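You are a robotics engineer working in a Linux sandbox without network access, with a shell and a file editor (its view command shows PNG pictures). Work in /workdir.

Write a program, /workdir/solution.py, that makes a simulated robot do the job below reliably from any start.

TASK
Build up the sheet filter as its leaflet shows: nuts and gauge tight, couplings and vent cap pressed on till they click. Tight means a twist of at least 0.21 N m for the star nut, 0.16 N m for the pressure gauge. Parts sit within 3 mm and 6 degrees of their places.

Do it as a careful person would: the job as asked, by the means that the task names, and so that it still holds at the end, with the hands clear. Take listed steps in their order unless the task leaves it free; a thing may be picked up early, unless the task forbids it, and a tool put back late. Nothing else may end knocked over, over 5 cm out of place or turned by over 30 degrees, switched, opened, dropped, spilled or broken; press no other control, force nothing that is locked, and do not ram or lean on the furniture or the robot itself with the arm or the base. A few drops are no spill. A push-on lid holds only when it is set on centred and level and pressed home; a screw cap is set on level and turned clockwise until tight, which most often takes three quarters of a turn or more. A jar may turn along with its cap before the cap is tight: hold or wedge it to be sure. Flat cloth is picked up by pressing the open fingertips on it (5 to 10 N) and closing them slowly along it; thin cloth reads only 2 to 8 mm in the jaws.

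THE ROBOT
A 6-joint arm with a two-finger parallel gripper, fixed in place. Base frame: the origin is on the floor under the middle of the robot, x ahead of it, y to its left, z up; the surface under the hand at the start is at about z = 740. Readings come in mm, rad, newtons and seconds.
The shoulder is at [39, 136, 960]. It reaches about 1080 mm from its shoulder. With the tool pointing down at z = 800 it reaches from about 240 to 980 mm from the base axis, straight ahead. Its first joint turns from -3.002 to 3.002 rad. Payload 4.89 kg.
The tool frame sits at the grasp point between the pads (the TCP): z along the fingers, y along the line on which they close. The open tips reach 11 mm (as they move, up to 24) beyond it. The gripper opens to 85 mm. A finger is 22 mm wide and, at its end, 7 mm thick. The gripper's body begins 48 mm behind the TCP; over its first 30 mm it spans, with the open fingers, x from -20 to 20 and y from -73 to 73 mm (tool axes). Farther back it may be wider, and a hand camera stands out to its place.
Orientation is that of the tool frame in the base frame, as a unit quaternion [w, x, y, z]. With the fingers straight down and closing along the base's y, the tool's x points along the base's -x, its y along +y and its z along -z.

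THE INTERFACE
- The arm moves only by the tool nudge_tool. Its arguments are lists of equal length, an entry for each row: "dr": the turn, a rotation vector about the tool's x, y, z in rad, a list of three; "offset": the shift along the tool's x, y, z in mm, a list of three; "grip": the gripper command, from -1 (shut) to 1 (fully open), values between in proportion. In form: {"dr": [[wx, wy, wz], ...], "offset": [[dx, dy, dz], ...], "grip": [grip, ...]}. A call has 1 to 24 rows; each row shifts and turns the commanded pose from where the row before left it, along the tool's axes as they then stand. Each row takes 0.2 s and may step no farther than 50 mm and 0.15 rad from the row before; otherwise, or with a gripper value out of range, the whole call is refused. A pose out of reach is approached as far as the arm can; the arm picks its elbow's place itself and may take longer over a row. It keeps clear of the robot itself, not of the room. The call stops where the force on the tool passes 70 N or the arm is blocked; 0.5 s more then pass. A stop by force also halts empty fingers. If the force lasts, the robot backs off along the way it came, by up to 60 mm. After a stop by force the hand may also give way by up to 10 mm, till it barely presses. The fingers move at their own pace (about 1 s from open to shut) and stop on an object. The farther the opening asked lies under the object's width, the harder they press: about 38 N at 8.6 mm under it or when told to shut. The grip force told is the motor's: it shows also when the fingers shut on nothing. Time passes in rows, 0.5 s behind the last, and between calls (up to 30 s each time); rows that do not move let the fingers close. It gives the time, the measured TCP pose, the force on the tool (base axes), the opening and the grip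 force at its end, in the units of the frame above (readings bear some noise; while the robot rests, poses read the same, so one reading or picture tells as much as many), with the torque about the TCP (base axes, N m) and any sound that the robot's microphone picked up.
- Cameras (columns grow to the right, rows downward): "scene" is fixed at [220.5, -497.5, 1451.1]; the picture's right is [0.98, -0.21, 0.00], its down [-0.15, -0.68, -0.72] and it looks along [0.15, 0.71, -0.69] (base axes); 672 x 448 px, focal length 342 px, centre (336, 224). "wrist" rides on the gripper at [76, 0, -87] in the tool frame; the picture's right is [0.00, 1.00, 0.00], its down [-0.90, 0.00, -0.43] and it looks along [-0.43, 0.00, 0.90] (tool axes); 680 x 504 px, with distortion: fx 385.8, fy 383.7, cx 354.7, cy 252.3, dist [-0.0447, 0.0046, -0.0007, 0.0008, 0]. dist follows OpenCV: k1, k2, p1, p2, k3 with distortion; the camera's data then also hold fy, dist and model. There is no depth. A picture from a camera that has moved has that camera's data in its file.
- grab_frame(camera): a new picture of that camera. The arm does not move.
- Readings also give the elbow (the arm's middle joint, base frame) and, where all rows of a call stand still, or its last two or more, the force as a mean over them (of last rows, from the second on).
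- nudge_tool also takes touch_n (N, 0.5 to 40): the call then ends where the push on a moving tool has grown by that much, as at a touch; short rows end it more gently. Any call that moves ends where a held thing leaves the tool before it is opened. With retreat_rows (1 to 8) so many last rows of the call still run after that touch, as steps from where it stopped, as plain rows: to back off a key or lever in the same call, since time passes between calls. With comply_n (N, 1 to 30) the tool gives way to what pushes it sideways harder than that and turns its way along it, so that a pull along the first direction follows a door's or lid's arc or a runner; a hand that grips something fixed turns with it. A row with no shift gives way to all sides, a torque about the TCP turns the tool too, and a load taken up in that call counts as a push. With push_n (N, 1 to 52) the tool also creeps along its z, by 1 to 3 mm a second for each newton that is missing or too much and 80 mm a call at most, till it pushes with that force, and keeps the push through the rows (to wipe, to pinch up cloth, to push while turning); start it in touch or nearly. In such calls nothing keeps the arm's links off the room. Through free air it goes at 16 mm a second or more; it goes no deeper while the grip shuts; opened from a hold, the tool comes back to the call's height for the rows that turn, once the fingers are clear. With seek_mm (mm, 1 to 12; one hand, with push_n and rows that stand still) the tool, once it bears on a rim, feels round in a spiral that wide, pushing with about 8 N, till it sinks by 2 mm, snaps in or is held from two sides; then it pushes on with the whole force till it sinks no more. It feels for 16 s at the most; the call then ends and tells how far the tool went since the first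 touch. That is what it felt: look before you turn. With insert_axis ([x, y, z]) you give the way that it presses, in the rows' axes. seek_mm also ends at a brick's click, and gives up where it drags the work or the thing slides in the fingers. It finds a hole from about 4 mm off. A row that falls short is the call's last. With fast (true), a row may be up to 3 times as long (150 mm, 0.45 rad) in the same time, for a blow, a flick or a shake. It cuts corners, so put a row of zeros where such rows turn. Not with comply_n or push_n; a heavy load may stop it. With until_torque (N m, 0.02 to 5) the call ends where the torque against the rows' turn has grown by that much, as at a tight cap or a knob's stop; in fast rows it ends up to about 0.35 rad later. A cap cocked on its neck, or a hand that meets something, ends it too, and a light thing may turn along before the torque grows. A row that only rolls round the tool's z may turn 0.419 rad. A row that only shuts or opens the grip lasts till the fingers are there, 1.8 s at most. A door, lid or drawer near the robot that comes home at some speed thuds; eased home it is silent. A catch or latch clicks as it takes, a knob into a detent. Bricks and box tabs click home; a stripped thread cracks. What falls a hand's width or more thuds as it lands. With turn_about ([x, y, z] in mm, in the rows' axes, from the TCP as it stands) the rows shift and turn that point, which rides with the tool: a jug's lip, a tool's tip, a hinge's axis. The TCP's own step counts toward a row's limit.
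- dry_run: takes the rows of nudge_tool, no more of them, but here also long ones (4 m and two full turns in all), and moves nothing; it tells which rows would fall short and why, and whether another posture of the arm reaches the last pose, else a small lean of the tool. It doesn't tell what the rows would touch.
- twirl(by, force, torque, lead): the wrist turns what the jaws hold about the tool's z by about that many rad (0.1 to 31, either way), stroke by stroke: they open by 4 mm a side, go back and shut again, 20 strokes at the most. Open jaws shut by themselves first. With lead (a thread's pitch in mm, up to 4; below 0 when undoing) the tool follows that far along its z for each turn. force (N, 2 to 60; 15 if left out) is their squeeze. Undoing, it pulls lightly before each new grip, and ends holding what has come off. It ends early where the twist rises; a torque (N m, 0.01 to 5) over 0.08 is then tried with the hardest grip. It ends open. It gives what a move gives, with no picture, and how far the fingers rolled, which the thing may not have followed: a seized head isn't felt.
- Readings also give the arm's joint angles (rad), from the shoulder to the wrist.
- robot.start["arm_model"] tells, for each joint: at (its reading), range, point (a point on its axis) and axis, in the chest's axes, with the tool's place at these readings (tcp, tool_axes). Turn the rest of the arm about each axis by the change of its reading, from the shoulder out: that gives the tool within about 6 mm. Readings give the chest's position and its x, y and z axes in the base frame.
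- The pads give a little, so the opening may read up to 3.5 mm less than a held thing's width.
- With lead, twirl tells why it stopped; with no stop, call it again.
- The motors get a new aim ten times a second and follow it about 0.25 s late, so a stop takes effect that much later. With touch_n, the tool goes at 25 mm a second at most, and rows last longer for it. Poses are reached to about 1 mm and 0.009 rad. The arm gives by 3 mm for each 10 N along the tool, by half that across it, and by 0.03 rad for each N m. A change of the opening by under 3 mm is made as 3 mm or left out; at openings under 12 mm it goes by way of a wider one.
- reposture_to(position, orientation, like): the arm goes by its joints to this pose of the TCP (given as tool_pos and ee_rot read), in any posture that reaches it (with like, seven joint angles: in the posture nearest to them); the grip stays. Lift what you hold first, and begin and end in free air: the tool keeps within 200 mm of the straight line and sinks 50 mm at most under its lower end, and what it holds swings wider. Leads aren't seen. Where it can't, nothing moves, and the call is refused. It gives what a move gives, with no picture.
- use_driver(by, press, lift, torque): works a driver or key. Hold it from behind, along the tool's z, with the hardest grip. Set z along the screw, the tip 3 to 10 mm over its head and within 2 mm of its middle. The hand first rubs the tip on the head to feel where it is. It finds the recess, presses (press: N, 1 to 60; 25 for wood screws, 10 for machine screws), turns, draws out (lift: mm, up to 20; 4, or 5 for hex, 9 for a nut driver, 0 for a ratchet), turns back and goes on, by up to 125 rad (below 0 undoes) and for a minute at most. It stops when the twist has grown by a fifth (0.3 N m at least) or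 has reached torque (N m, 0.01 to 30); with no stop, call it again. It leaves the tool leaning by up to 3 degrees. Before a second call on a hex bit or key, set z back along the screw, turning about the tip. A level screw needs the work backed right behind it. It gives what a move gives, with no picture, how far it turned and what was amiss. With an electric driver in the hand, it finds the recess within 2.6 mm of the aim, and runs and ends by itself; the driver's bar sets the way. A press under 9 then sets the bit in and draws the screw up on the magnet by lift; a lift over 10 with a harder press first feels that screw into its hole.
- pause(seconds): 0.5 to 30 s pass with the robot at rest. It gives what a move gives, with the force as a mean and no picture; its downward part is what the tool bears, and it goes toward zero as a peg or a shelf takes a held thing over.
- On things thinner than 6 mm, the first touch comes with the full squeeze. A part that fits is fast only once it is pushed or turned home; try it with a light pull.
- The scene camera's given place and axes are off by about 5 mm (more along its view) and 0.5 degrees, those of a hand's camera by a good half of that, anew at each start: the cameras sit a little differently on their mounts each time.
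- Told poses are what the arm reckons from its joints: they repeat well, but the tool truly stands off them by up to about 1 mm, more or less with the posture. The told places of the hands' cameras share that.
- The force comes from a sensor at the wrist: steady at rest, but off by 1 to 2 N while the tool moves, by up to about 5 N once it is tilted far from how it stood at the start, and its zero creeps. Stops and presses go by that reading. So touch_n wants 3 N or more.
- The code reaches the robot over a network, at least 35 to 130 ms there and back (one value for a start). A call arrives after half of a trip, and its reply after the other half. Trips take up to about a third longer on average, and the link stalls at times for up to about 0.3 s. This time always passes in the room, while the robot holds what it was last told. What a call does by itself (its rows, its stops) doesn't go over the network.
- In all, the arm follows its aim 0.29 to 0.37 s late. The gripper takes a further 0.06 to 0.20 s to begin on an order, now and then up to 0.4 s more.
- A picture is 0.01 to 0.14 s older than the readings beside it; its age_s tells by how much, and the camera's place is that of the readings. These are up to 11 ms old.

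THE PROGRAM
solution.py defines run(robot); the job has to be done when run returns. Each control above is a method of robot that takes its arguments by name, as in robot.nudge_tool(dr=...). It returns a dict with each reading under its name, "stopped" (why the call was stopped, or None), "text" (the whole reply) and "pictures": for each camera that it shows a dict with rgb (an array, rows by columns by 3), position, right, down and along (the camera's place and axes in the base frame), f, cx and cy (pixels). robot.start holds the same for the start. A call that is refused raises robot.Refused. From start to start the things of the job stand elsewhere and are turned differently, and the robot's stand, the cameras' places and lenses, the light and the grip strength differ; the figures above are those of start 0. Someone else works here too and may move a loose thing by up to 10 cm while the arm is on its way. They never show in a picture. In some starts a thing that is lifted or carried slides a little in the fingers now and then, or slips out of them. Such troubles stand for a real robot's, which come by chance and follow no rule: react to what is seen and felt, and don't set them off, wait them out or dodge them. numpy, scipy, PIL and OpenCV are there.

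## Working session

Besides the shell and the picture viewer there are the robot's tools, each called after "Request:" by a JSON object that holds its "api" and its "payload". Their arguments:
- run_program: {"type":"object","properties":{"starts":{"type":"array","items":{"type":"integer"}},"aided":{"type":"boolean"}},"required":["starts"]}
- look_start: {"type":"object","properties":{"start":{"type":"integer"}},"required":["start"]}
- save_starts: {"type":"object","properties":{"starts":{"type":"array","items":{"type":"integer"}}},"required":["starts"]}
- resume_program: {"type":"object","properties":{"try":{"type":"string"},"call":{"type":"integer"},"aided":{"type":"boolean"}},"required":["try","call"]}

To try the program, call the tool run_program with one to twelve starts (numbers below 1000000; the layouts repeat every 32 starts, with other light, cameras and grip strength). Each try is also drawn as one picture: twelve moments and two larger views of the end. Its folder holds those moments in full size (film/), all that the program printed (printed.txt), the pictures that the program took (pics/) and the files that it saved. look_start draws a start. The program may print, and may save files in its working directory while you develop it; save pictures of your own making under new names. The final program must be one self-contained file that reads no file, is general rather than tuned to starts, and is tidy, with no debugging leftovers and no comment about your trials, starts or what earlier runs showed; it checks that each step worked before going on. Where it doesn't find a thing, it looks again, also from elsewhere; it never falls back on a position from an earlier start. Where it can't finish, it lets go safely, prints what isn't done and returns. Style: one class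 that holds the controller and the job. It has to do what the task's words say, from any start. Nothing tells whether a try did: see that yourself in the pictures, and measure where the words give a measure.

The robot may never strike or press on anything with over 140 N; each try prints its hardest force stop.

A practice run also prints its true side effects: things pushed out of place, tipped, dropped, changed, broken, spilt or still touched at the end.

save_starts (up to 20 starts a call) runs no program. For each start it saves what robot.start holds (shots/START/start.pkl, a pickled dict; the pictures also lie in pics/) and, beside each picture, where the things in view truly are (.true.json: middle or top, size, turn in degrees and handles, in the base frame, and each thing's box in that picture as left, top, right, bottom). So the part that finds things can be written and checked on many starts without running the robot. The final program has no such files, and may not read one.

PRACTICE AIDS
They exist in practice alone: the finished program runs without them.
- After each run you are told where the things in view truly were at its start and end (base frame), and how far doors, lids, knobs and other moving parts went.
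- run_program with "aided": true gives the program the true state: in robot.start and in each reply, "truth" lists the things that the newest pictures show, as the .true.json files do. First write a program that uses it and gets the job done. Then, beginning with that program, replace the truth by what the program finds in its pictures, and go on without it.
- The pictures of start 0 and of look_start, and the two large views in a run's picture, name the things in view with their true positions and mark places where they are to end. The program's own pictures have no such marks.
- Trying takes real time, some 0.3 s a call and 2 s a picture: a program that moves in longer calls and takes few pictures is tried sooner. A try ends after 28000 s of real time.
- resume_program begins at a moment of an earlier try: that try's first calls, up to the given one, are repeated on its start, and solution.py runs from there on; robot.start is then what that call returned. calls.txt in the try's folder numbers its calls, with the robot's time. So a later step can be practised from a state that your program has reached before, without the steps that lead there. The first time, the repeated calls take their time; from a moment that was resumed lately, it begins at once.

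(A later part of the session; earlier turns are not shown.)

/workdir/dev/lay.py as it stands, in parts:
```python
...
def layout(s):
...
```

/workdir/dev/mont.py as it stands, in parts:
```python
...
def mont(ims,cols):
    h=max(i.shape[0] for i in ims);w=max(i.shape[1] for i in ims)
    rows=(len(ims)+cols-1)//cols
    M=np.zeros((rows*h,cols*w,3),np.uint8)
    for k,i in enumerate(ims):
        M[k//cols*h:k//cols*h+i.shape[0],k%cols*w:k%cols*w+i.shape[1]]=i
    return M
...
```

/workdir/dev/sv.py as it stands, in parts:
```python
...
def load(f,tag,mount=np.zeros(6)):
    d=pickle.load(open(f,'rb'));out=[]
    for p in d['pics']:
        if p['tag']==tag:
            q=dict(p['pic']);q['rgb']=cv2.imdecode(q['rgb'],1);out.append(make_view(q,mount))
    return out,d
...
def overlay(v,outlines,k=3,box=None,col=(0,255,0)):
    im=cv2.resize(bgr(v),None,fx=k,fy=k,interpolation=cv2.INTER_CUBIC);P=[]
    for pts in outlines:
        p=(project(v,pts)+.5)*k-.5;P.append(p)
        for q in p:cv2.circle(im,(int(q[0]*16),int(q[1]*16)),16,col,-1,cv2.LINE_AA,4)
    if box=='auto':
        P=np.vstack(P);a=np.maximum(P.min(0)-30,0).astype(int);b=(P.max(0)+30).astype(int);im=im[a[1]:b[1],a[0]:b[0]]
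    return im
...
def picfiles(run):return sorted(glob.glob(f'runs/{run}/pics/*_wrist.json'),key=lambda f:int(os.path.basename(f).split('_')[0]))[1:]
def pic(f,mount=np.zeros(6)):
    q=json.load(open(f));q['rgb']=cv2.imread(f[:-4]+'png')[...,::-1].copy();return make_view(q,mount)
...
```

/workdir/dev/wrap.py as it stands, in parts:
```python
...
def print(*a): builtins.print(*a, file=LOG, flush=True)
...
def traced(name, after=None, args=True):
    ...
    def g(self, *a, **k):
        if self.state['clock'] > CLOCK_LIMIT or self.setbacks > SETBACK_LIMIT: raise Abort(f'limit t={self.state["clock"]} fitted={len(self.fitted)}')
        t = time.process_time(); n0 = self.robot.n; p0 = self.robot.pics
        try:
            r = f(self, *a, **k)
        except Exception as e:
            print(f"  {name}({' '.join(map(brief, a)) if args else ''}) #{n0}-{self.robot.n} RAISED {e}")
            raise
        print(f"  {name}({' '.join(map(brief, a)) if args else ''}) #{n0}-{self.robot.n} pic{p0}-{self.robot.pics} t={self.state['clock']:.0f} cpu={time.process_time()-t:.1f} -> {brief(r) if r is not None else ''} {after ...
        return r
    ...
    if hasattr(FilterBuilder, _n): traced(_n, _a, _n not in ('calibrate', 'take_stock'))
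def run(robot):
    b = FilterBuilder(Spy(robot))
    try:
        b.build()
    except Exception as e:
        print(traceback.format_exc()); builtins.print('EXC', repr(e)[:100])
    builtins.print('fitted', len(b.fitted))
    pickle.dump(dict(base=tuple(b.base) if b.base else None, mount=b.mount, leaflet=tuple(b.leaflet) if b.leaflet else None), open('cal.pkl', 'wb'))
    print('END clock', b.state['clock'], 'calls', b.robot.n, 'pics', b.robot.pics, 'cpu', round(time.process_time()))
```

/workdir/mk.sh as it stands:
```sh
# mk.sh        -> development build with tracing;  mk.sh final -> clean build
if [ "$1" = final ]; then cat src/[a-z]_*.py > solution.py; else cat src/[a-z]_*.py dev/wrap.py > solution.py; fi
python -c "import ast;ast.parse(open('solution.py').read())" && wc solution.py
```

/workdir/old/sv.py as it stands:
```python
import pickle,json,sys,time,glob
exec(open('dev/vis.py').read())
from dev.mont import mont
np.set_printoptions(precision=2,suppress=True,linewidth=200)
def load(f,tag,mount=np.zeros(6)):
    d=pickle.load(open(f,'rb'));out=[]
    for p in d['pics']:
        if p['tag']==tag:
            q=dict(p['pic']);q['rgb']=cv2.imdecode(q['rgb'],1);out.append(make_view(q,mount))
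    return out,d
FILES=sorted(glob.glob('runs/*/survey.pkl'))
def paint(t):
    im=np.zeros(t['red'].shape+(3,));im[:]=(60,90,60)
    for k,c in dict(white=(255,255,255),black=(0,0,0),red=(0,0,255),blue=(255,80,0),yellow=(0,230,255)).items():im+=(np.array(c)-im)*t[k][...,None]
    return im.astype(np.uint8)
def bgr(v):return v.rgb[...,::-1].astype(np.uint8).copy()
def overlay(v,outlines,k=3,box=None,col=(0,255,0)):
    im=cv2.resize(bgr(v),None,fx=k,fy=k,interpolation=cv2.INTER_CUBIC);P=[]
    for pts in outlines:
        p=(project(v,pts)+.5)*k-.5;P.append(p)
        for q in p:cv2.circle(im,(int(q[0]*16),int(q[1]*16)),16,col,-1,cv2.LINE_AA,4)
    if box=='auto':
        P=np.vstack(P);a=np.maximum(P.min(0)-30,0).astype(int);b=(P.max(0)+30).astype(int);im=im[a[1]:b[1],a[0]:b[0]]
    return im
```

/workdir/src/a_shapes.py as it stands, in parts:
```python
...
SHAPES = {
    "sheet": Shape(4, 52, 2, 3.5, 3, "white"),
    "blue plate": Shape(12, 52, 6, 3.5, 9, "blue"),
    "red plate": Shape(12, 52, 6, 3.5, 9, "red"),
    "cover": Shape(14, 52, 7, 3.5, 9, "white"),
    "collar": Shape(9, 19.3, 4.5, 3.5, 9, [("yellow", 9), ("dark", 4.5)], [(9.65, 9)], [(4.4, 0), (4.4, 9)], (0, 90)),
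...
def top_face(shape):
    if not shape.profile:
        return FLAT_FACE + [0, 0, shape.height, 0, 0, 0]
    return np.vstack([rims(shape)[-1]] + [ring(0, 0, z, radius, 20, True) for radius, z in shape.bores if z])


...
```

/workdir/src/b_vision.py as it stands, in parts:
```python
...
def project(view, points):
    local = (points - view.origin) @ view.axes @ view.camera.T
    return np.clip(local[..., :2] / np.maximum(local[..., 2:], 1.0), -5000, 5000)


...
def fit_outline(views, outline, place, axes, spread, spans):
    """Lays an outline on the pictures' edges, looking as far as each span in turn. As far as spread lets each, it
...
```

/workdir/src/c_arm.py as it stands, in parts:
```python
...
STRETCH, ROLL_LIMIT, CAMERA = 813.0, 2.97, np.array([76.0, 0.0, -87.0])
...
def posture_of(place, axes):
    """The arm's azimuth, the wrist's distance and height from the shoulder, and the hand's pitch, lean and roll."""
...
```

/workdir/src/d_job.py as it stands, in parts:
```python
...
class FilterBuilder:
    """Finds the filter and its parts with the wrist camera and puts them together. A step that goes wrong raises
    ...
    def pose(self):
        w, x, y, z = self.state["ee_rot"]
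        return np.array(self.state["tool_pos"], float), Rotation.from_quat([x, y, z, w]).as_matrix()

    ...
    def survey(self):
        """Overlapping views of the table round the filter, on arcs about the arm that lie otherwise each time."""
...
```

```bash
cd /workdir && for s in 0 2 3 8 29; do cut -c1-300 runs/025_start$s/log.txt; done; grep -v '^    <' runs/025_start1/log.txt | grep -v "^      #.*touch_n" | cut -c1-210
```

```text
  find_filter() #0-1 pic0-0 t=1 cpu=0.1 ->  <base [594.8 385.3 740. ] z[  0   0 100] yaw-45 s0.82>
Stopped: the arm did not get where it was sent: out of reach. Not fitted: sheet, blue plate, sheet, red plate, sheet, blue plate, sheet, cover, collar, collar, nut, nut, gauge, vent cap, blue coupling, red coupling
END clock 8.3 calls 7 pics 2 cpu 1
  find_filter() #0-12 pic0-5 t=21 cpu=0.6 ->  <base [632.  423.3 740. ] z[  0   0 100] yaw-45 s0.90>
Stopped: the arm did not get where it was sent: out of reach. Not fitted: sheet, blue plate, sheet, red plate, sheet, blue plate, sheet, cover, collar, collar, nut, nut, gauge, vent cap, blue coupling, red coupling
END clock 26.5 calls 14 pics 5 cpu 1
  find_filter() #0-5 pic0-2 t=6 cpu=0.4 ->  <base [770.7 348.6 740. ] z[  0   0 100] yaw-45 s0.82>
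Stopped: the arm did not get where it was sent: out of reach. Not fitted: sheet, blue plate, sheet, red plate, sheet, blue plate, sheet, cover, collar, collar, nut, nut, gauge, vent cap, blue coupling, red coupling
END clock 14.6 calls 9 pics 3 cpu 1
  find_filter() #0-1 pic0-0 t=1 cpu=0.2 ->  <base [630.5 420.5 740. ] z[  0   0 100] yaw-45 s0.68>
Stopped: the arm did not get where it was sent: out of reach. Not fitted: sheet, blue plate, sheet, red plate, sheet, blue plate, sheet, cover, collar, collar, nut, nut, gauge, vent cap, blue coupling, red coupling
END clock 7.1 calls 5 pics 1 cpu 1
  find_filter() #0-1 pic0-0 t=1 cpu=0.1 ->  <base [ 535.2 -532.5  740. ] z[  0   0 100] yaw45 s0.81>
Stopped: the arm did not get where it was sent: out of reach. Not fitted: sheet, blue plate, sheet, red plate, sheet, blue plate, sheet, cover, collar, collar, nut, nut, gauge, vent cap, blue coupling, red coupling
END clock 27.8 calls 17 pics 7 cpu 1
  find_filter() #0-5 pic0-2 t=6 cpu=0.3 ->  <base [632.7 490.4 740. ] z[  0   0 100] yaw-45 s0.90>
  calibrate() #37-48 pic18-23 t=79 cpu=0.7 ->  <base [633.  491.4 740. ] z[  0   0 100] yaw-45 s0.96> mount [-0.8  1.3  0.1  1.3  1.8  1.4]
  take_stock() #48-48 pic23-23 t=79 cpu=31.3 ->  <leaflet [740.5 635.6 740. ] z[  0   0 100] yaw-46 s0.82>
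  inspect(<sheet [466.7 651.3 751.3] z[  0   0 100] yaw-48 s0.99> 120 M) #48-52 pic23-25 t=117 cpu=2.0 -> <sheet [466.9 651.4 751.5] z[  0   0 100] yaw-48 s0.99> 
  take(<sheet [466.9 651.4 751.5] z[  0   0 100] yaw-48 s0.99> <G [466.9 651.4 771.1] z[   0    0 -100] o65 p0 sq1>) #52-56 pic25-25 t=125 cpu=0.0 ->  w=52.1
  measure_hold() #58-59 pic25-26 t=132 cpu=0.1 ->  <sheet [-0.5  0.3 19.7] z[   0    0 -100] yaw-0 s0.99>
  put_on(sheet) #56-61 pic25-26 t=138 cpu=0.2 ->  
  make_fast(sheet) #61-63 pic26-26 t=140 cpu=0.0 ->  
  do_step(sheet) #48-63 pic23-26 t=140 cpu=2.5 ->  
  inspect(<blue plate [797.2 351.3 740. ] z[  0   0 100] yaw-40 s0.92> 120 M) #63-68 pic26-28 t=147 cpu=1.3 -> <blue plate [797.4 350.8 740. ] z[  0   0 100] yaw-40 s0.92> 
  take(<blue plate [797.4 350.8 740. ] z[  0   0 100] yaw-40 s0.92> <G [797.4 350.8 763.6] z[   0    0 -100] o65 p0 sq1>) #68-72 pic28-28 t=155 cpu=0.1 ->  w=52.1
  measure_hold() #73-74 pic28-29 t=160 cpu=0.1 ->  <blue plate [ 0.   0.2 24.4] z[   0   -1 -100] yaw0 s0.92>
  put_on(blue plate) #72-76 pic28-29 t=166 cpu=0.2 ->  
  make_fast(blue plate) #76-78 pic29-29 t=168 cpu=0.0 ->  
  do_step(blue plate) #63-78 pic26-29 t=168 cpu=2.0 ->  
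  inspect(<sheet [405.8 596.4 751.1] z[  0   0 100] yaw132 s0.96> 120 M) #78-84 pic29-31 t=182 cpu=2.2 -> <sheet [405.9 596.5 751.4] z[  0   0 100] yaw132 s0.96> 
  take(<sheet [405.9 596.5 751.4] z[  0   0 100] yaw132 s0.96> <G [405.9 596.5 771. ] z[   0    0 -100] o65 p0 sq1>) #84-88 pic31-31 t=191 cpu=0.1 ->  w=52.1
  measure_hold() #90-91 pic31-32 t=197 cpu=0.1 ->  <sheet [-0.2  0.  19.5] z[   0    0 -100] yaw-0 s0.96>
  put_on(sheet) #88-93 pic31-32 t=203 cpu=0.2 ->  
  make_fast(sheet) #93-95 pic32-32 t=205 cpu=0.0 ->  
  do_step(sheet) #78-95 pic29-32 t=205 cpu=2.7 ->  
  inspect(<red plate [693.8 290.  740. ] z[  0   0 100] yaw134 s0.99> 120 M) #95-100 pic32-34 t=212 cpu=1.2 -> <red plate [694.3 290.  740. ] z[  0   0 100] yaw-46 s0.99> 
  take(<red plate [694.3 290.  740. ] z[  0   0 100] yaw-46 s0.99> <G [694.3 290.  763.6] z[   0    0 -100] o65 p0 sq1>) #100-104 pic34-34 t=220 cpu=0.1 ->  w=52.1
  measure_hold() #105-106 pic34-35 t=224 cpu=0.1 ->  <red plate [ 0.3  0.4 24. ] z[   0    0 -100] yaw0 s0.99>
  put_on(red plate) #104-108 pic34-35 t=230 cpu=0.2 ->  
  make_fast(red plate) #108-110 pic35-35 t=232 cpu=0.0 ->  
  do_step(red plate) #95-110 pic32-35 t=232 cpu=2.0 ->  
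  inspect(<sheet [527.6 706.  751.2] z[  0   0 100] yaw-48 s0.95> 120 M) #110-114 pic35-37 t=240 cpu=1.4 -> <sheet [528.  706.2 751.5] z[  0   0 100] yaw132 s0.95> 
  take(<sheet [528.  706.2 751.5] z[  0   0 100] yaw132 s0.95> <G [528.  706.2 771. ] z[   0    0 -100] o65 p0 sq1>) #114-118 pic37-37 t=248 cpu=0.1 ->  w=52.1
  measure_hold() #120-121 pic37-38 t=255 cpu=0.1 ->  <sheet [ 0.6  0.2 19.5] z[   1    0 -100] yaw-0 s0.95>
  put_on(sheet) #118-123 pic37-38 t=260 cpu=0.3 ->  
  make_fast(sheet) #123-125 pic38-38 t=262 cpu=0.0 ->  
  do_step(sheet) #110-125 pic35-38 t=262 cpu=2.0 ->  
  inspect(<blue plate [594.9 214.2 740. ] z[  0   0 100] yaw176 s0.85> 120 M) #125-129 pic38-40 t=269 cpu=1.1 -> <blue plate [595.2 214.7 740. ] z[  0   0 100] yaw176 s0.85> 
  take(<blue plate [595.2 214.7 740. ] z[  0   0 100] yaw176 s0.85> <G [595.2 214.7 763.6] z[   0    0 -100] o65 p0 sq1>) #129-133 pic40-40 t=277 cpu=0.1 ->  w=52.1
  measure_hold() #134-135 pic40-41 t=281 cpu=0.1 ->  <blue plate [ 0.2 -0.  24.4] z[   0   -1 -100] yaw-0 s0.85>
  put_on(blue plate) #133-137 pic40-41 t=286 cpu=0.3 ->  
  make_fast(blue plate) #137-139 pic41-41 t=288 cpu=0.0 ->  
  do_step(blue plate) #125-139 pic38-41 t=288 cpu=1.9 ->  
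  inspect(<sheet [345.  541.7 750.4] z[  0   0 100] yaw132 s0.93> 120 M) #139-144 pic41-43 t=302 cpu=1.2 -> <sheet [345.  541.8 751.2] z[  0   0 100] yaw132 s0.93> 
  take(<sheet [345.  541.8 751.2] z[  0   0 100] yaw132 s0.93> <G [345.  541.8 770.8] z[   0    0 -100] o65 p0 sq1>) #144-148 pic43-43 t=309 cpu=0.1 ->  w=52.1
      #149 nudge_tool {} p=[384.7 463.  797.8] F=[ 0.1  0.6 -0.4] w=47.5 gf=0.0 stopped in row 6: the held thing left the tool; the commanded pose is  
  put_on(sheet) #148-149 RAISED the sheet slipped out of the fingers
sheet: the sheet slipped out of the fingers
  recover() #149-151 pic43-43 t=313 cpu=0.0 ->  
  inspect(<sheet [384.6 462.9 740. ] z[  0   0 100] yaw100 sinf> 120 M) #151-157 pic43-45 t=323 cpu=1.0 -> <sheet [366.8 496.3 749.9] z[ 10 -10  99] yaw-67 sinf> 
  take(<sheet [366.8 496.3 749.9] z[ 10 -10  99] yaw-67 sinf> <G [368.7 494.2 770.9] z[-10  10 -99] o65 p0 sq1>) #157-162 pic45-45 t=336 cpu=0.1 ->  w=52.1
  measure_hold() #164-165 pic45-46 t=343 cpu=0.1 ->  <sheet [-0.2 -0.2 21.9] z[   1    0 -100] yaw-0 sinf>
  put_on(sheet) #162-167 pic45-46 t=347 cpu=0.2 ->  
  make_fast(sheet) #167-169 pic46-46 t=349 cpu=0.0 ->  
  do_step(sheet) #139-169 pic41-46 t=349 cpu=2.9 ->  
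  inspect(<cover [866.  420.3 740. ] z[  0   0 100] yaw137 s1.00> 120 M) #169-173 pic46-48 t=355 cpu=1.3 -> <cover [866. 420. 740.] z[  0   0 100] yaw137 s1.00> 
  take(<cover [866. 420. 740.] z[  0   0 100] yaw137 s1.00> <G [866.  420.  764.6] z[   0    0 -100] o65 p0 sq1>) #173-178 pic48-48 t=364 cpu=0.1 ->  w=52.1
  measure_hold() #179-180 pic48-49 t=368 cpu=0.1 ->  <cover [-0.1 -0.  24.6] z[   1    0 -100] yaw-0 s1.00>
  put_on(cover) #178-184 pic48-49 t=375 cpu=0.2 ->  
  make_fast(cover) #184-186 pic49-49 t=377 cpu=0.0 ->  
  do_step(cover) #169-186 pic46-49 t=377 cpu=1.8 ->  
  inspect(<collar [860.9 236.  740. ] z[  0   0 100] yaw30 s0.79> 120 M) #186-190 pic49-51 t=384 cpu=1.8 -> <collar [860.7 235.4 740. ] z[  0   0 100] yaw30 s0.79> 
  take(<collar [860.7 235.4 740. ] z[  0   0 100] yaw30 s0.79> <G [860.7 235.4 765.9] z[   0    0 -100] o32 p0 sq1>) #190-194 pic51-51 t=393 cpu=0.1 ->  w=17.5
  measure_hold() #195-196 pic51-52 t=398 cpu=0.1 ->  <collar [-1.  -0.  27.1] z[   0    0 -100] yaw-0 s0.79>
      #199 nudge_tool {'push_n': 9, 'seek_mm': 4} p=[669.8 455.3 870.4] F=[-0.4  0.1  1.4] w=17.5 gf=47.7 stopped in row 3: it sank and bears again, or is held from two sides;  
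  put_on(collar) #194-199 pic51-52 t=409 cpu=0.2 ->  
  make_fast(collar) #199-201 pic52-52 t=411 cpu=0.0 ->  
  do_step(collar) #186-201 pic49-52 t=411 cpu=2.6 ->  
  inspect(<collar [700.3 558.7 740. ] z[  0   0 100] yaw30 s0.77> 120 M) #201-205 pic52-54 t=417 cpu=1.7 -> <collar [701.3 558.5 740. ] z[  0   0 100] yaw30 s0.77> 
  take(<collar [701.3 558.5 740. ] z[  0   0 100] yaw30 s0.77> <G [701.3 558.5 765.9] z[   0    0 -100] o32 p0 sq1>) #205-209 pic54-54 t=428 cpu=0.1 ->  w=18.6
  measure_hold() #210-211 pic54-55 t=432 cpu=0.1 ->  <collar [ 0.2  0.1 26.5] z[   0    0 -100] yaw-0 s0.77>
      #214 nudge_tool {'push_n': 9, 'seek_mm': 4} p=[596.6 526.2 869.4] F=[0.4 1.4 0.6] w=18.2 gf=32.9 stopped in row 3: it sank and bears again, or is held from two sides;  
  put_on(collar) #209-214 pic54-55 t=440 cpu=0.2 ->  
  make_fast(collar) #214-216 pic55-55 t=443 cpu=0.0 ->  
  do_step(collar) #201-216 pic52-55 t=443 cpu=5.8 ->  
  inspect(<nut [818.9 160.5 740. ] z[  0   0 100] yaw80 s0.68> 120 M) #216-220 pic55-57 t=450 cpu=2.8 -> <nut [819.5 159.1 740. ] z[  0   0 100] yaw80 s0.68> 
  take(<nut [819.5 159.1 740. ] z[  0   0 100] yaw80 s0.68> <G [819.5 159.1 771.3] z[   0    0 -100] o42 p0 sq1>) #220-224 pic57-57 t=459 cpu=0.1 ->  w=31.9
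  measure_hold() #225-226 pic57-58 t=464 cpu=0.1 ->  <nut [-4.   0.1 36. ] z[   0    0 -100] yaw1 s0.68>
      #229 nudge_tool {'push_n': 9, 'seek_mm': 4} p=[669.6 454.4 891.4] F=[-0.2  0.4  0.5] w=31.9 gf=47.5 stopped in row 3: it sank and bears again, or is held from two sides;  
  put_on(nut) #224-229 pic57-58 t=473 cpu=0.2 ->  
      #230 twirl {'by': 14, 'lead': 1.25, 'torque': 0.32} p=[670.1 454.6 889.6] F=[0.  0.7 0. ] w=47.5 gf=0.0  fingers rolled: 13.998
      #231 twirl {'by': 14, 'lead': 1.25, 'torque': 0.32} p=[670.1 454.1 887.1] F=[ 0.1  0.6 -0.4] w=47.5 gf=0.0  fingers rolled: 13.998
      #232 twirl {'by': 14, 'lead': 1.25, 'torque': 0.32} p=[669.8 454.4 885.4] F=[0.  0.7 0.2] w=47.5 gf=0.0 the twist at the wrist rose to the torque asked for fingers rolled: 8.692 stopped: the twist at the 
  feel_top(nut) #234-237 pic58-58 t=658 cpu=0.1 -> -1.49 
  make_fast(nut) #229-238 pic58-58 t=659 cpu=0.4 ->  
  do_step(nut) #216-238 pic55-58 t=659 cpu=4.0 ->  
  inspect(<nut [938.9 316.  740. ] z[  0   0 100] yaw50 s0.67> 120 M) #238-242 pic58-60 t=666 cpu=3.2 -> <nut [940.3 316.7 740. ] z[  0   0 100] yaw50 s0.67> 
  take(<nut [940.3 316.7 740. ] z[  0   0 100] yaw50 s0.67> <G [937.4 317.2 771. ] z[ 17  -3 -98] o42 p-10 sq0>) #242-246 pic60-60 t=677 cpu=0.1 ->  w=31.9
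  set_down([792.4 315.2 771. ] M) #246-251 pic60-60 t=685 cpu=0.1 ->  
  inspect(<nut [795.2 314.1 741.2] z[  0  -1 100] yaw44 sinf> 120 M) #251-256 pic60-62 t=690 cpu=2.5 -> <nut [794.1 314.6 740. ] z[  0   0 100] yaw50 sinf> 
  take(<nut [794.1 314.6 740. ] z[  0   0 100] yaw50 sinf> <G [794.1 314.6 771.3] z[   0    0 -100] o42 p0 sq1>) #256-260 pic62-62 t=699 cpu=0.1 ->  w=31.9
  measure_hold() #261-262 pic62-63 t=705 cpu=0.1 ->  <nut [-4.6  0.1 36.3] z[   0    0 -100] yaw5 sinf>
      #265 nudge_tool {'push_n': 9, 'seek_mm': 4} p=[596.  528.5 891.2] F=[0.7 1.  0.7] w=31.5 gf=47.9 stopped in row 3: it sank and bears again, or is held from two sides;  
  put_on(nut) #260-265 pic62-63 t=716 cpu=0.3 ->  
      #266 twirl {'by': 14, 'lead': 1.25, 'torque': 0.32} p=[596.2 527.4 888.6] F=[ 0.4  0.5 -0.4] w=47.1 gf=0.0  fingers rolled: 13.998
      #267 twirl {'by': 14, 'lead': 1.25, 'torque': 0.32} p=[596.8 527.4 887. ] F=[ 0.2  0.6 -0.7] w=46.7 gf=0.0  fingers rolled: 13.998
      #268 twirl {'by': 14, 'lead': 1.25, 'torque': 0.32} p=[596.4 527.5 885.7] F=[-0.1  0.8 -0.5] w=46.7 gf=0.1 the twist at the wrist rose to the torque asked for fingers rolled: 8.796 stopped: the twist at t
  feel_top(nut) #270-273 pic63-63 t=899 cpu=0.1 -> -1.59 
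  make_fast(nut) #265-274 pic63-63 t=900 cpu=0.4 ->  
  do_step(nut) #238-274 pic58-63 t=900 cpu=9.1 ->  
  inspect(<gauge [345.1 723.1 740. ] z[  0   0 100] yaw30 s0.78> 120 M) #274-279 pic63-65 t=911 cpu=1.4 -> <gauge [345.9 723.9 740. ] z[  0   0 100] yaw30 s0.78> 
  take(<gauge [345.9 723.9 740. ] z[  0   0 100] yaw30 s0.78> <G [345.9 723.9 780.6] z[   0    0 -100] o48 p0 sq1>) #279-283 pic65-65 t=920 cpu=0.1 ->  w=35.3
  measure_hold() #284-285 pic65-66 t=924 cpu=0.1 ->  <gauge [-1.  -0.1 44.1] z[   0    0 -100] yaw-4 s0.78>
      #288 nudge_tool {'push_n': 9, 'seek_mm': 4} p=[580.8 438.5 815.5] F=[0.1 0.7 1.1] w=35.3 gf=46.8 stopped in row 3: it sank and bears again, or is held from two sides;  
  put_on(gauge) #283-288 pic65-66 t=932 cpu=0.3 ->  
  screw_gauge(gauge) #288-417 pic66-66 t=1125 cpu=0.6 ->  
  feel_top(gauge) #419-422 pic66-66 t=1132 cpu=0.1 -> -1.29 
  make_fast(gauge) #288-423 pic66-66 t=1134 cpu=0.7 ->  
  do_step(gauge) #274-423 pic63-66 t=1134 cpu=2.7 ->  
  inspect(<vent cap [584.1 731.8 740. ] z[  0   0 100] yaw30 s0.74> 120 M) #423-427 pic66-68 t=1144 cpu=1.0 -> <vent cap [583.9 732.  740. ] z[  0   0 100] yaw30 s0.74> 
  take(<vent cap [583.9 732.  740. ] z[  0   0 100] yaw30 s0.74> <G [583.9 732.  770.5] z[   0    0 -100] o29 p0 sq1>) #427-431 pic68-68 t=1154 cpu=0.1 ->  w=15.6
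  measure_hold() #432-433 pic68-69 t=1159 cpu=0.1 ->  <vent cap [ 1.4  0.2 29.1] z[   0    0 -100] yaw-13 s0.74>
      #436 nudge_tool {'push_n': 9, 'seek_mm': 4} p=[633.2 491.9 875.5] F=[ 0.5 -0.3  0.1] w=15.6 gf=38.2 stopped in row 3: it sank and bears again, or is held from two sides;  
  put_on(vent cap) #431-436 pic68-69 t=1169 cpu=0.3 ->  
  feel_top(vent cap) #438-441 pic69-69 t=1176 cpu=0.0 -> -0.09 
      #442 nudge_tool {'push_n': 52} p=[633.4 491.6 885.1] F=[-8.2 -5.2 52.7] w=0.0 gf=37.9  heard: snap
  make_fast(vent cap) #436-443 pic69-69 t=1179 cpu=0.1 ->  
  do_step(vent cap) #423-443 pic66-69 t=1179 cpu=8.0 ->  
  inspect(<blue coupling [443.8 434.8 750.3] z[100   0   0] yaw90 s0.55> 120 M) #443-448 pic69-71 t=1186 cpu=1.1 -> <blue coupling [443.7 434.2 750.3] z[100   0   0] yaw90 s0.55> 
  take(<blue coupling [443.7 434.2 750.3] z[100   0   0] yaw90 s0.55> <G [473.4 434.2 767.4] z[-57   0 -82] o34 p-55 sq0>) #448-452 pic71-71 t=1196 cpu=0.1 ->  w=20.9
  set_down([432.3 409.  769.8] M) #452-457 pic71-71 t=1205 cpu=0.1 ->  
  inspect(<blue coupling [449.2 413.1 740.5] z[  0   0 100] yaw46 sinf> 120 M) #457-462 pic71-73 t=1213 cpu=1.1 -> <blue coupling [448.6 412.4 740. ] z[  0   0 100] yaw30 sinf> 
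  take(<blue coupling [448.6 412.4 740. ] z[  0   0 100] yaw30 sinf> <G [448.6 412.4 769.8] z[   0    0 -100] o34 p0 sq1>) #462-466 pic73-73 t=1221 cpu=0.1 ->  w=20.9
  measure_hold() #467-468 pic73-74 t=1224 cpu=0.1 ->  <blue coupling [-2.2 -0.1 30.6] z[   0    0 -100] yaw0 sinf>
      #471 nudge_tool {'push_n': 9, 'seek_mm': 4} p=[622.4 395.3 806.1] F=[-0.5  1.2 -0.5] w=20.9 gf=47.5 stopped in row 3: it sank and bears again, or is held from two sides;  
  put_on(blue coupling) #466-471 pic73-74 t=1239 cpu=0.2 ->  
  feel_top(blue coupling) #473-476 pic74-74 t=1246 cpu=0.1 -> 4.61 
      #477 nudge_tool {'push_n': 52} p=[624.5 397.1 837.7] F=[-9.8 -1.8 52.5] w=0.0 gf=38.0  heard: snap
  make_fast(blue coupling) #471-478 pic74-74 t=1249 cpu=0.1 ->  
  do_step(blue coupling) #443-478 pic69-74 t=1249 cpu=5.1 ->  
  inspect(<red coupling [591.7 642.9 750.3] z[ 50 -87   0] yaw30 s0.57> 120 M) #478-482 pic74-76 t=1258 cpu=1.2 -> <red coupling [592.2 642.9 750.3] z[ 50 -87   0] yaw30 s0.57> 
  take(<red coupling [592.2 642.9 750.3] z[ 50 -87   0] yaw30 s0.57> <G [595.2 637.6 768.5] z[ 13 -22 -97] o34 p105 sq0>) #482-486 pic76-76 t=1273 cpu=0.1 ->  w=20.9
  set_down([471.2 392.9 768.5] M) #486-491 pic76-76 t=1282 cpu=0.1 ->  
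  inspect(<red coupling [468.  397.9 751.1] z[ 50 -87   0] yaw30 sinf> 120 M) #491-496 pic76-78 t=1292 cpu=1.2 -> <red coupling [463.3 395.6 750.3] z[ 50 -87   0] yaw30 sinf> 
  take(<red coupling [463.3 395.6 750.3] z[ 50 -87   0] yaw30 sinf> <G [476.2 373.3 767.4] z[-29  50 -82] o34 p55 sq0>) #496-501 pic78-78 t=1308 cpu=0.1 ->  w=20.5
  set_down([458.8 397.2 765.8] M) #501-506 pic78-78 t=1318 cpu=0.1 ->  
  inspect(<red coupling [473.8 389.2 740.6] z[  0   0 100] yaw0 sinf> 120 M) #506-512 pic78-80 t=1329 cpu=1.2 -> <red coupling [474.  389.7 740. ] z[  0   0 100] yaw30 sinf> 
  take(<red coupling [474.  389.7 740. ] z[  0   0 100] yaw30 sinf> <G [474.  389.7 769.8] z[   0    0 -100] o34 p0 sq1>) #512-516 pic80-80 t=1337 cpu=0.1 ->  w=20.9
  measure_hold() #517-518 pic80-81 t=1340 cpu=0.1 ->  <red coupling [-1.9 -0.3 30.8] z[   0    0 -100] yaw0 sinf>
      #521 nudge_tool {'push_n': 9, 'seek_mm': 4} p=[538.5 480.9 805.2] F=[ 0.6  1.7 -0.1] w=20.9 gf=48.2 stopped in row 3: it sank and bears again, or is held from two sides;  
  put_on(red coupling) #516-521 pic80-81 t=1349 cpu=0.2 ->  
  feel_top(red coupling) #523-526 pic81-81 t=1356 cpu=0.1 -> 4.31 
      #527 nudge_tool {'push_n': 52} p=[539.1 482.  837.6] F=[-9.  -4.2 51.9] w=0.0 gf=37.4  heard: snap
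  make_fast(red coupling) #521-528 pic81-81 t=1359 cpu=0.1 ->  
  do_step(red coupling) #478-528 pic74-81 t=1359 cpu=15.4 ->  
The filter is built up.
END clock 1360.5 calls 529 pics 81 cpu 105
```

```bash
cd /workdir && cat > dev/t.py <<'EOF'
from dev.lay import *
for s in (0,8,5,29):
    b,parts=layout(s);o=b.travel;n=[0]
    def tr(p,a,op=None):
        k=len(b.robot.log);o(p,a,op);n[0]+=1
        L=b.robot.log[k:];P=np.array([l[0] for l in L]);A=np.array([l[1] for l in L]);po=posture_of(P,A)
        if n[0]<(5 if s!=29 else 10):print(s,n[0],'t=%.1f'%b.robot.t,p,'az %.2f..%.2f dist %.0f..%.0f h %.0f roll %.2f..%.2f pitch %.2f'%(po.azimuth[0],po.azimuth[-1],po.distance.min(),po.distance[-1],po.height[-1],po.roll[0],po.roll[-1],po.pitch[-1]))
    b.travel=tr;b.survey()
EOF
python -m dev.t; cat runs/025_start0/calls.txt runs/025_start8/calls.txt; ls runs/025_start0/film
```

```text
0 1 t=2.1 [ 381.73   73.41 1075.  ] az 0.15..-0.13 dist 261..261 h 372 roll 0.15..-0.35 pitch -0.21
0 2 t=5.0 [ 231.49  281.94 1075.  ] az -0.13..0.67 dist 233..261 h 372 roll -0.35..-0.35 pitch -0.21
0 3 t=7.3 [ 117.65  390.77 1075.  ] az 0.67..1.08 dist 257..272 h 357 roll -0.35..-0.35 pitch 0.00
0 4 t=10.6 [ 380.49  230.9  1075.  ] az 1.08..0.28 dist 239..272 h 357 roll -0.35..-0.35 pitch 0.00
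8 1 t=3.9 [ 228.43  283.78 1075.  ] az -0.14..0.68 dist 254..261 h 372 roll -0.14..-0.35 pitch -0.21
8 2 t=6.2 [ 113.41  391.37 1075.  ] az 0.68..1.09 dist 257..272 h 357 roll -0.35..-0.35 pitch -0.00
8 3 t=9.5 [ 377.96  234.36 1075.  ] az 1.09..0.29 dist 239..272 h 357 roll -0.35..-0.35 pitch -0.00
8 4 t=13.6 [ 576.35 -140.03 1075.  ] az 0.29..-0.52 dist 267..418 h 357 roll -0.35..-0.25 pitch -0.00
5 1 t=3.7 [ 381.7    73.55 1075.  ] az 0.86..-0.13 dist 251..261 h 372 roll 0.86..-0.35 pitch -0.21
5 2 t=6.6 [ 231.37  282.01 1075.  ] az -0.13..0.67 dist 233..261 h 372 roll -0.35..-0.35 pitch -0.21
5 3 t=8.9 [ 117.48  390.8  1075.  ] az 0.67..1.08 dist 257..272 h 357 roll -0.35..-0.35 pitch 0.00
5 4 t=12.2 [ 380.39  231.04 1075.  ] az 1.08..0.28 dist 239..272 h 357 roll -0.35..-0.35 pitch 0.00
29 1 t=2.5 [ 323.01 -294.71 1075.  ] az -1.18..-1.19 dist 272..272 h 357 roll -1.18..-0.35 pitch 0.00
29 2 t=5.0 [ 282.35 -486.61 1075.  ] az -1.19..-1.40 dist 272..418 h 357 roll -0.35..-0.25 pitch 0.00
29 3 t=8.3 [ 518.27 -276.06 1075.  ] az -1.40..-0.80 dist 393..418 h 357 roll -0.25..-0.25 pitch 0.00
29 4 t=11.6 [ 594.11   30.92 1075.  ] az -0.80..-0.20 dist 393..418 h 357 roll -0.25..-0.25 pitch 0.00
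29 5 t=14.7 [ 690.79 -240.26 1075.  ] az -0.20..-0.56 dist 418..562 h 357 roll -0.25..-0.20 pitch 0.00
29 6 t=18.0 [ 509.44 -503.62 1075.  ] az -0.56..-1.04 dist 542..562 h 357 roll -0.20..-0.20 pitch 0.00
29 7 t=21.3 [ 227.23 -653.96 1075.  ] az -1.04..-1.52 dist 542..562 h 357 roll -0.20..-0.20 pitch 0.00
29 8 t=24.6 [ -92.51 -657.55 1075.  ] az -1.52..-2.00 dist 542..562 h 357 roll -0.20..-0.20 pitch 0.00
29 9 t=27.7 [ 166.79 -802.93 1075.  ] az -2.00..-1.61 dist 562..695 h 356 roll -0.20..-0.17 pitch 0.01
1 1.0 s nudge_tool
2 3.1 s nudge_tool
3 3.1 s grab_frame
4 6.1 s nudge_tool
5 6.2 s grab_frame
6 7.4 s nudge_tool
7 8.3 s nudge_tool
1 1.0 s nudge_tool
2 4.9 s nudge_tool
3 5.0 s grab_frame
4 6.2 s nudge_tool
5 7.1 s nudge_tool
00_0s.png
01_0s.png
02_0s.png
03_6s.png
04_6s.png
05_6s.png
06_6s.png
07_6s.png
08_6s.png
09_8s.png
10_8s.png
11_8s.png
```

View /workdir/runs/025_start0/film.png

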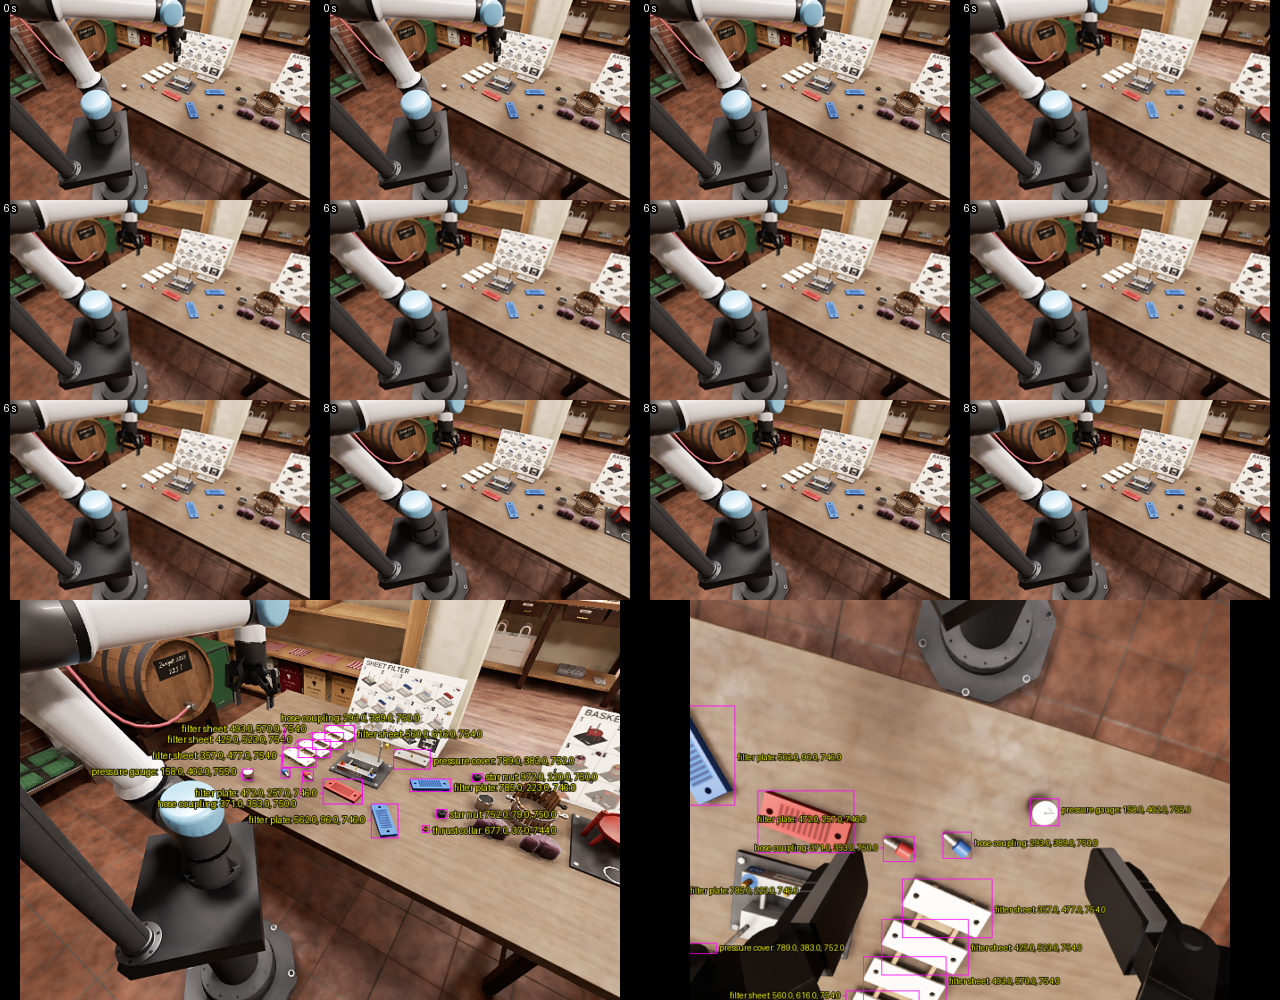

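```bash
cd /workdir && python - <<'EOF'
s=open('dev/wrap.py').read()
s=s.replace("""            print(f"  {name}({' '.join(map(brief, a)) if args else ''}) #{n0}-{self.robot.n} RAISED {e}")
""","""            print(f"  {name}({' '.join(map(brief, a)) if args else ''}) #{n0}-{self.robot.n} RAISED {e}")
""")
s=s.replace("def run(robot):","""_travel = FilterBuilder.travel
def travel(self, place, axes, opening=None):
    p0 = self.aim
    try: _travel(self, place, axes, opening)
    except RuntimeError as e:
        if 'slipped' not in str(e):
            print('   TRAVEL from', p0, 'to', place, np.array(posture_of(place, axes)) * [100, 1, 1, 100, 100, 100], 'now', np.array(posture_of(*self.pose())) * [100, 1, 1, 100, 100, 100], self.state['text'].replace('\\n', ' | ')[:700])
        raise
FilterBuilder.travel = travel
def run(robot):""")
open('dev/wrap.py','w').write(s)
EOF
sh mk.sh
```

```text
 1244  8550 67935 solution.py
```

Request:
{"api": "run_program", "payload": {"starts": [8,29]}}

```text
start 8: the program ran to its end; ended at 7 s after 5 calls; force stops 0; side effects: none; picture: runs/026_start8/film.png
truly, at the start (base frame, mm): filter sheet middle [401.0, 490.0, 754.0], turned -52.0 degrees; filter plate middle [787.0, 96.0, 746.0], turned 134.0 degrees; filter sheet middle [465.0, 541.0, 754.0], turned -52.0 degrees; filter plate middle [766.0, 400.0, 746.0], turned 138.0 degrees; filter sheet middle [529.0, 592.0, 754.0], turned -52.0 degrees; filter plate middle [599.0, 160.0, 746.0], turned -131.0 degrees; filter sheet middle [593.0, 643.0, 754.0], turned -52.0 degrees; pressure cover middle [939.0, 241.0, 752.0], turned 54.0 degrees; thrust collar middle [713.0, 197.0, 744.0], turned -54.0 degrees; thrust collar middle [833.0,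 423.0, 744.0], turned 25.0 degrees; star nut middle [760.0, 294.0, 750.0], turned -118.0 degrees; star nut middle [787.0, 213.0, 750.0], turned 58.0 degrees; pressure gauge middle [345.0, 434.0, 755.0], turned 83.0 degrees; hose coupling middle [464.0, 661.0, 750.0], turned 39.0 degrees; hose coupling middle [230.0, 666.0, 750.0], turned -132.0 degrees
truly, at the end (base frame, mm): filter sheet middle [401.0, 490.0, 754.0], turned -52.0 degrees; filter plate middle [787.0, 96.0, 746.0], turned 134.0 degrees; filter sheet middle [465.0, 541.0, 754.0], turned -52.0 degrees; filter plate middle [766.0, 400.0, 746.0], turned 138.0 degrees; filter sheet middle [529.0, 592.0, 754.0], turned -52.0 degrees; filter plate middle [599.0, 160.0, 746.0], turned -131.0 degrees; filter sheet middle [593.0, 643.0, 754.0], turned -52.0 degrees; pressure cover middle [939.0, 241.0, 752.0], turned 54.0 degrees; star nut middle [760.0, 294.0, 750.0], turned -118.0 degrees; star nut middle [787.0, 213.0, 750.0], turned 58.0 degrees; pressure gauge middle [345.0, 434.0, 755.0], turned 83.0 degrees; hose coupling middle [464.0, 661.0, 750.0], turned 39.0 degrees; hose coupling middle [230.0, 666.0, 750.0], turned -132.0 degrees
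fitted 0

start 29: the program ran to its end; ended at 28 s after 17 calls; force stops 0; side effects: none; picture: runs/026_start29/film.png
truly, at the start (base frame, mm): filter sheet middle [477.0, -760.0, 754.0], turned 45.0 degrees; filter plate middle [768.0, -664.0, 746.0], turned 171.0 degrees; filter sheet middle [419.0, -702.0, 754.0], turned 45.0 degrees; filter plate middle [798.0, -480.0, 746.0], turned 55.0 degrees; filter sheet middle [361.0, -644.0, 754.0], turned 45.0 degrees; filter plate middle [684.0, -437.0, 746.0], turned 10.0 degrees; filter sheet middle [303.0, -586.0, 754.0], turned 45.0 degrees; pressure cover middle [590.0, -295.0, 752.0], turned 44.0 degrees; thrust collar middle [560.0, -136.0, 744.0], turned -124.0 degrees; star nut middle [475.0, -421.0, 750.0], turned -49.0 degrees; star nut middle [688.0, -297.0, 750.0], turned -121.0 degrees; pressure gauge middle [159.0, -718.0, 755.0], turned 92.0 degrees; hose coupling middle [218.0, -657.0, 750.0], turned -142.0 degrees; hose coupling middle [606.0, -850.0, 750.0], turned 145.0 degrees; vent cap middle [265.0, -785.0, 749.0], turned 171.0 degrees; filter leaflet middle [288.0, -383.0, 873.0], turned 45.0 degrees
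truly, at the end (base frame, mm): filter sheet middle [477.0, -760.0, 754.0], turned 45.0 degrees; filter plate middle [768.0, -664.0, 746.0], turned 171.0 degrees; filter sheet middle [419.0, -702.0, 754.0], turned 45.0 degrees; filter plate middle [798.0, -480.0, 746.0], turned 55.0 degrees; filter sheet middle [361.0, -644.0, 754.0], turned 45.0 degrees; filter plate middle [684.0, -437.0, 746.0], turned 10.0 degrees; filter sheet middle [303.0, -586.0, 754.0], turned 45.0 degrees; pressure cover middle [590.0, -295.0, 752.0], turned 44.0 degrees; star nut middle [475.0, -421.0, 750.0], turned -49.0 degrees; star nut middle [688.0, -297.0, 750.0], turned -121.0 degrees; pressure gauge middle [159.0, -718.0, 755.0], turned 92.0 degrees; hose coupling middle [218.0, -657.0, 750.0], turned -142.0 degrees; hose coupling middle [606.0, -850.0, 750.0], turned 145.0 degrees; vent cap middle [265.0, -785.0, 749.0], turned 171.0 degrees
fitted 0
```

```bash
cd /workdir; cat runs/026*/log.txt | grep TRAV
```

```text
   TRAVEL from [ 227.2 -653.8 1075.1] to [ -92.5 -657.5 1075. ] [-199.9  561.6  357.     0.     0.   -20. ] now [-190.2  546.8  356.6   -0.1    0.7  -20.7] clock: 26.9 | tool_pos: [-22.0, -655.7, 1074.6] | ee_rot: [0.003, 0.75, 0.662, 0.002] | contact_force: [0.5, 0.2, 0.1] | wrist_torque: [-0.03, 0.07, 0.0] | gripper_width: 85.1 | gripper_force: 0.0 | joint angles: [-1.902, 0.379, 0.0, 1.29, 1.665, 1.564, -0.208] | elbow: [15.1, -151.1, 1354.9] | out of reach, approached as far as the arm can: row 10 (row 10: the arm would meet the robot's body; short by 12.0 mm and 0.017 rad) | joints allow a turn about the tool's z of: [3.142, -2.793] | chest position: [0.0, -0.1, 959.9] | chest axes: [[1.0, -0.0001, 0.0], [0.0001, 1.0, 0.0], [0.0, 0.0, 1.0]]
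   TRAVEL from [ 228.3  283.7 1074.9] to [ 113.4  391.4 1075. ] [108.9 271.6 357.    0.    0.  -34.6] now [ 72.9 258.  370.3 -18.   -6.7 -34.8] clock: 6.2 | tool_pos: [215.1, 296.3, 1074.8] | ee_rot: [-0.082, -0.513, 0.853, -0.05] | contact_force: [0.3, -0.3, -0.7] | wrist_torque: [0.04, 0.05, -0.02] | gripper_width: 85.1 | gripper_force: 0.0 | joint angles: [0.73, -0.316, 0.0, 1.972, 1.475, 1.639, -0.347] | elbow: [-42.9, -83.1, 1364.1] | out of reach, approached as far as the arm can: row 2 (row 2: the arm would meet the robot's body; short by 8.0 mm and 0.017 rad) | joints allow a turn about the tool's z of: [3.316, -2.618] | chest position: [-0.0, 0.2, 960.1] | chest axes: [[1.0, 0.0, 0.0], [0.0, 1.0, 0.0], [0.0, 0.0, 1.0]]
```

```bash
cd /workdir && cat >> dev/sv.py <<'EOF'
def tool_of(v0):
    """tool pose from the nominal camera pose"""
    C=np.column_stack([[0,1,0],[-.9037,0,-.4282],[-.4282,0,.9037]]);A=v0.axes@C.T
    return v0.origin-A@CAMERA,A
EOF
cat > dev/t.py <<'EOF'
from dev.sv import *
run='025_start1';c=pickle.load(open(f'runs/{run}/cal.pkl','rb'));F=picfiles(run);ims=[]
for k,kind in((57,'nut'),(62,'nut'),(51,'collar'),(65,'gauge'),(68,'vent cap'),(73,'blue coupling')):
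    v=pic(F[k],c['mount']);place,axes=tool_of(pic(F[k]));shape=SHAPES[kind]
    z={'nut':36,'collar':27,'gauge':44,'vent cap':29,'blue coupling':30.6}[kind]
    sq=axes@np.diag([1,-1,-1]);top=place+axes[:,2]*(z-shape.height)
    face=top_face(shape)-[0,0,shape.height,0,0,0]
    fits=[fit_outline([v],face,top+s*axes[:,0],sq,[2,.7,3,0,0,.1,.15],(4,2.5,1.5,1)) for s in(0,-5,5)]
    print(kind,[(round(f.hits,2),(f.place-place)@axes) for f in fits]);f=max(fits,key=lambda f:f.hits)
    im=overlay(v,[f.place+face[:,:3]@f.axes.T],3);p=(project(v,top[None])[0]*3).astype(int)
    ims.append(im[max(p[1]-240,0):p[1]+240,p[0]-220:p[0]+220])
cv2.imwrite('dev/o.png',mont(ims,3))
EOF
python -m dev.t
```

```text
nut [(np.float64(0.96), array([-4.3 , -0.13, 16.44])), (np.float64(0.96), array([-4.58, -0.13, 16.8 ])), (np.float64(0.32), array([ 2.27, -0.34, 18.75]))]
nut [(np.float64(0.97), array([-5.09, -0.13, 16.67])), (np.float64(0.97), array([-5.37, -0.13, 17.03])), (np.float64(0.35), array([ 0.76, -0.19, 20.41]))]
collar [(np.float64(0.87), array([-1.23, -0.17, 18.22])), (np.float64(0.5), array([-5.34, -0.13, 22.87])), (np.float64(0.4), array([ 2.81,  0.08, 20.22]))]
gauge [(np.float64(0.74), array([-1.82, -0.31, 15.26])), (np.float64(0.74), array([-2.44, -0.21, 16.11])), (np.float64(0.64), array([ 3.51, -0.2 , 21.06]))]
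vent cap [(np.float64(0.58), array([-0.02, -0.32, 12.65])), (np.float64(0.42), array([-5.12, -0.79, 13.43])), (np.float64(0.65), array([ 2.74, -0.43,  8.33]))]
blue coupling [(np.float64(1.0), array([ -2.13,  -0.2 , -12.95])), (np.float64(1.0), array([-5.24, -0.18, -9.94])), (np.float64(0.64), array([  6.23,  -0.98, -15.34]))]
```

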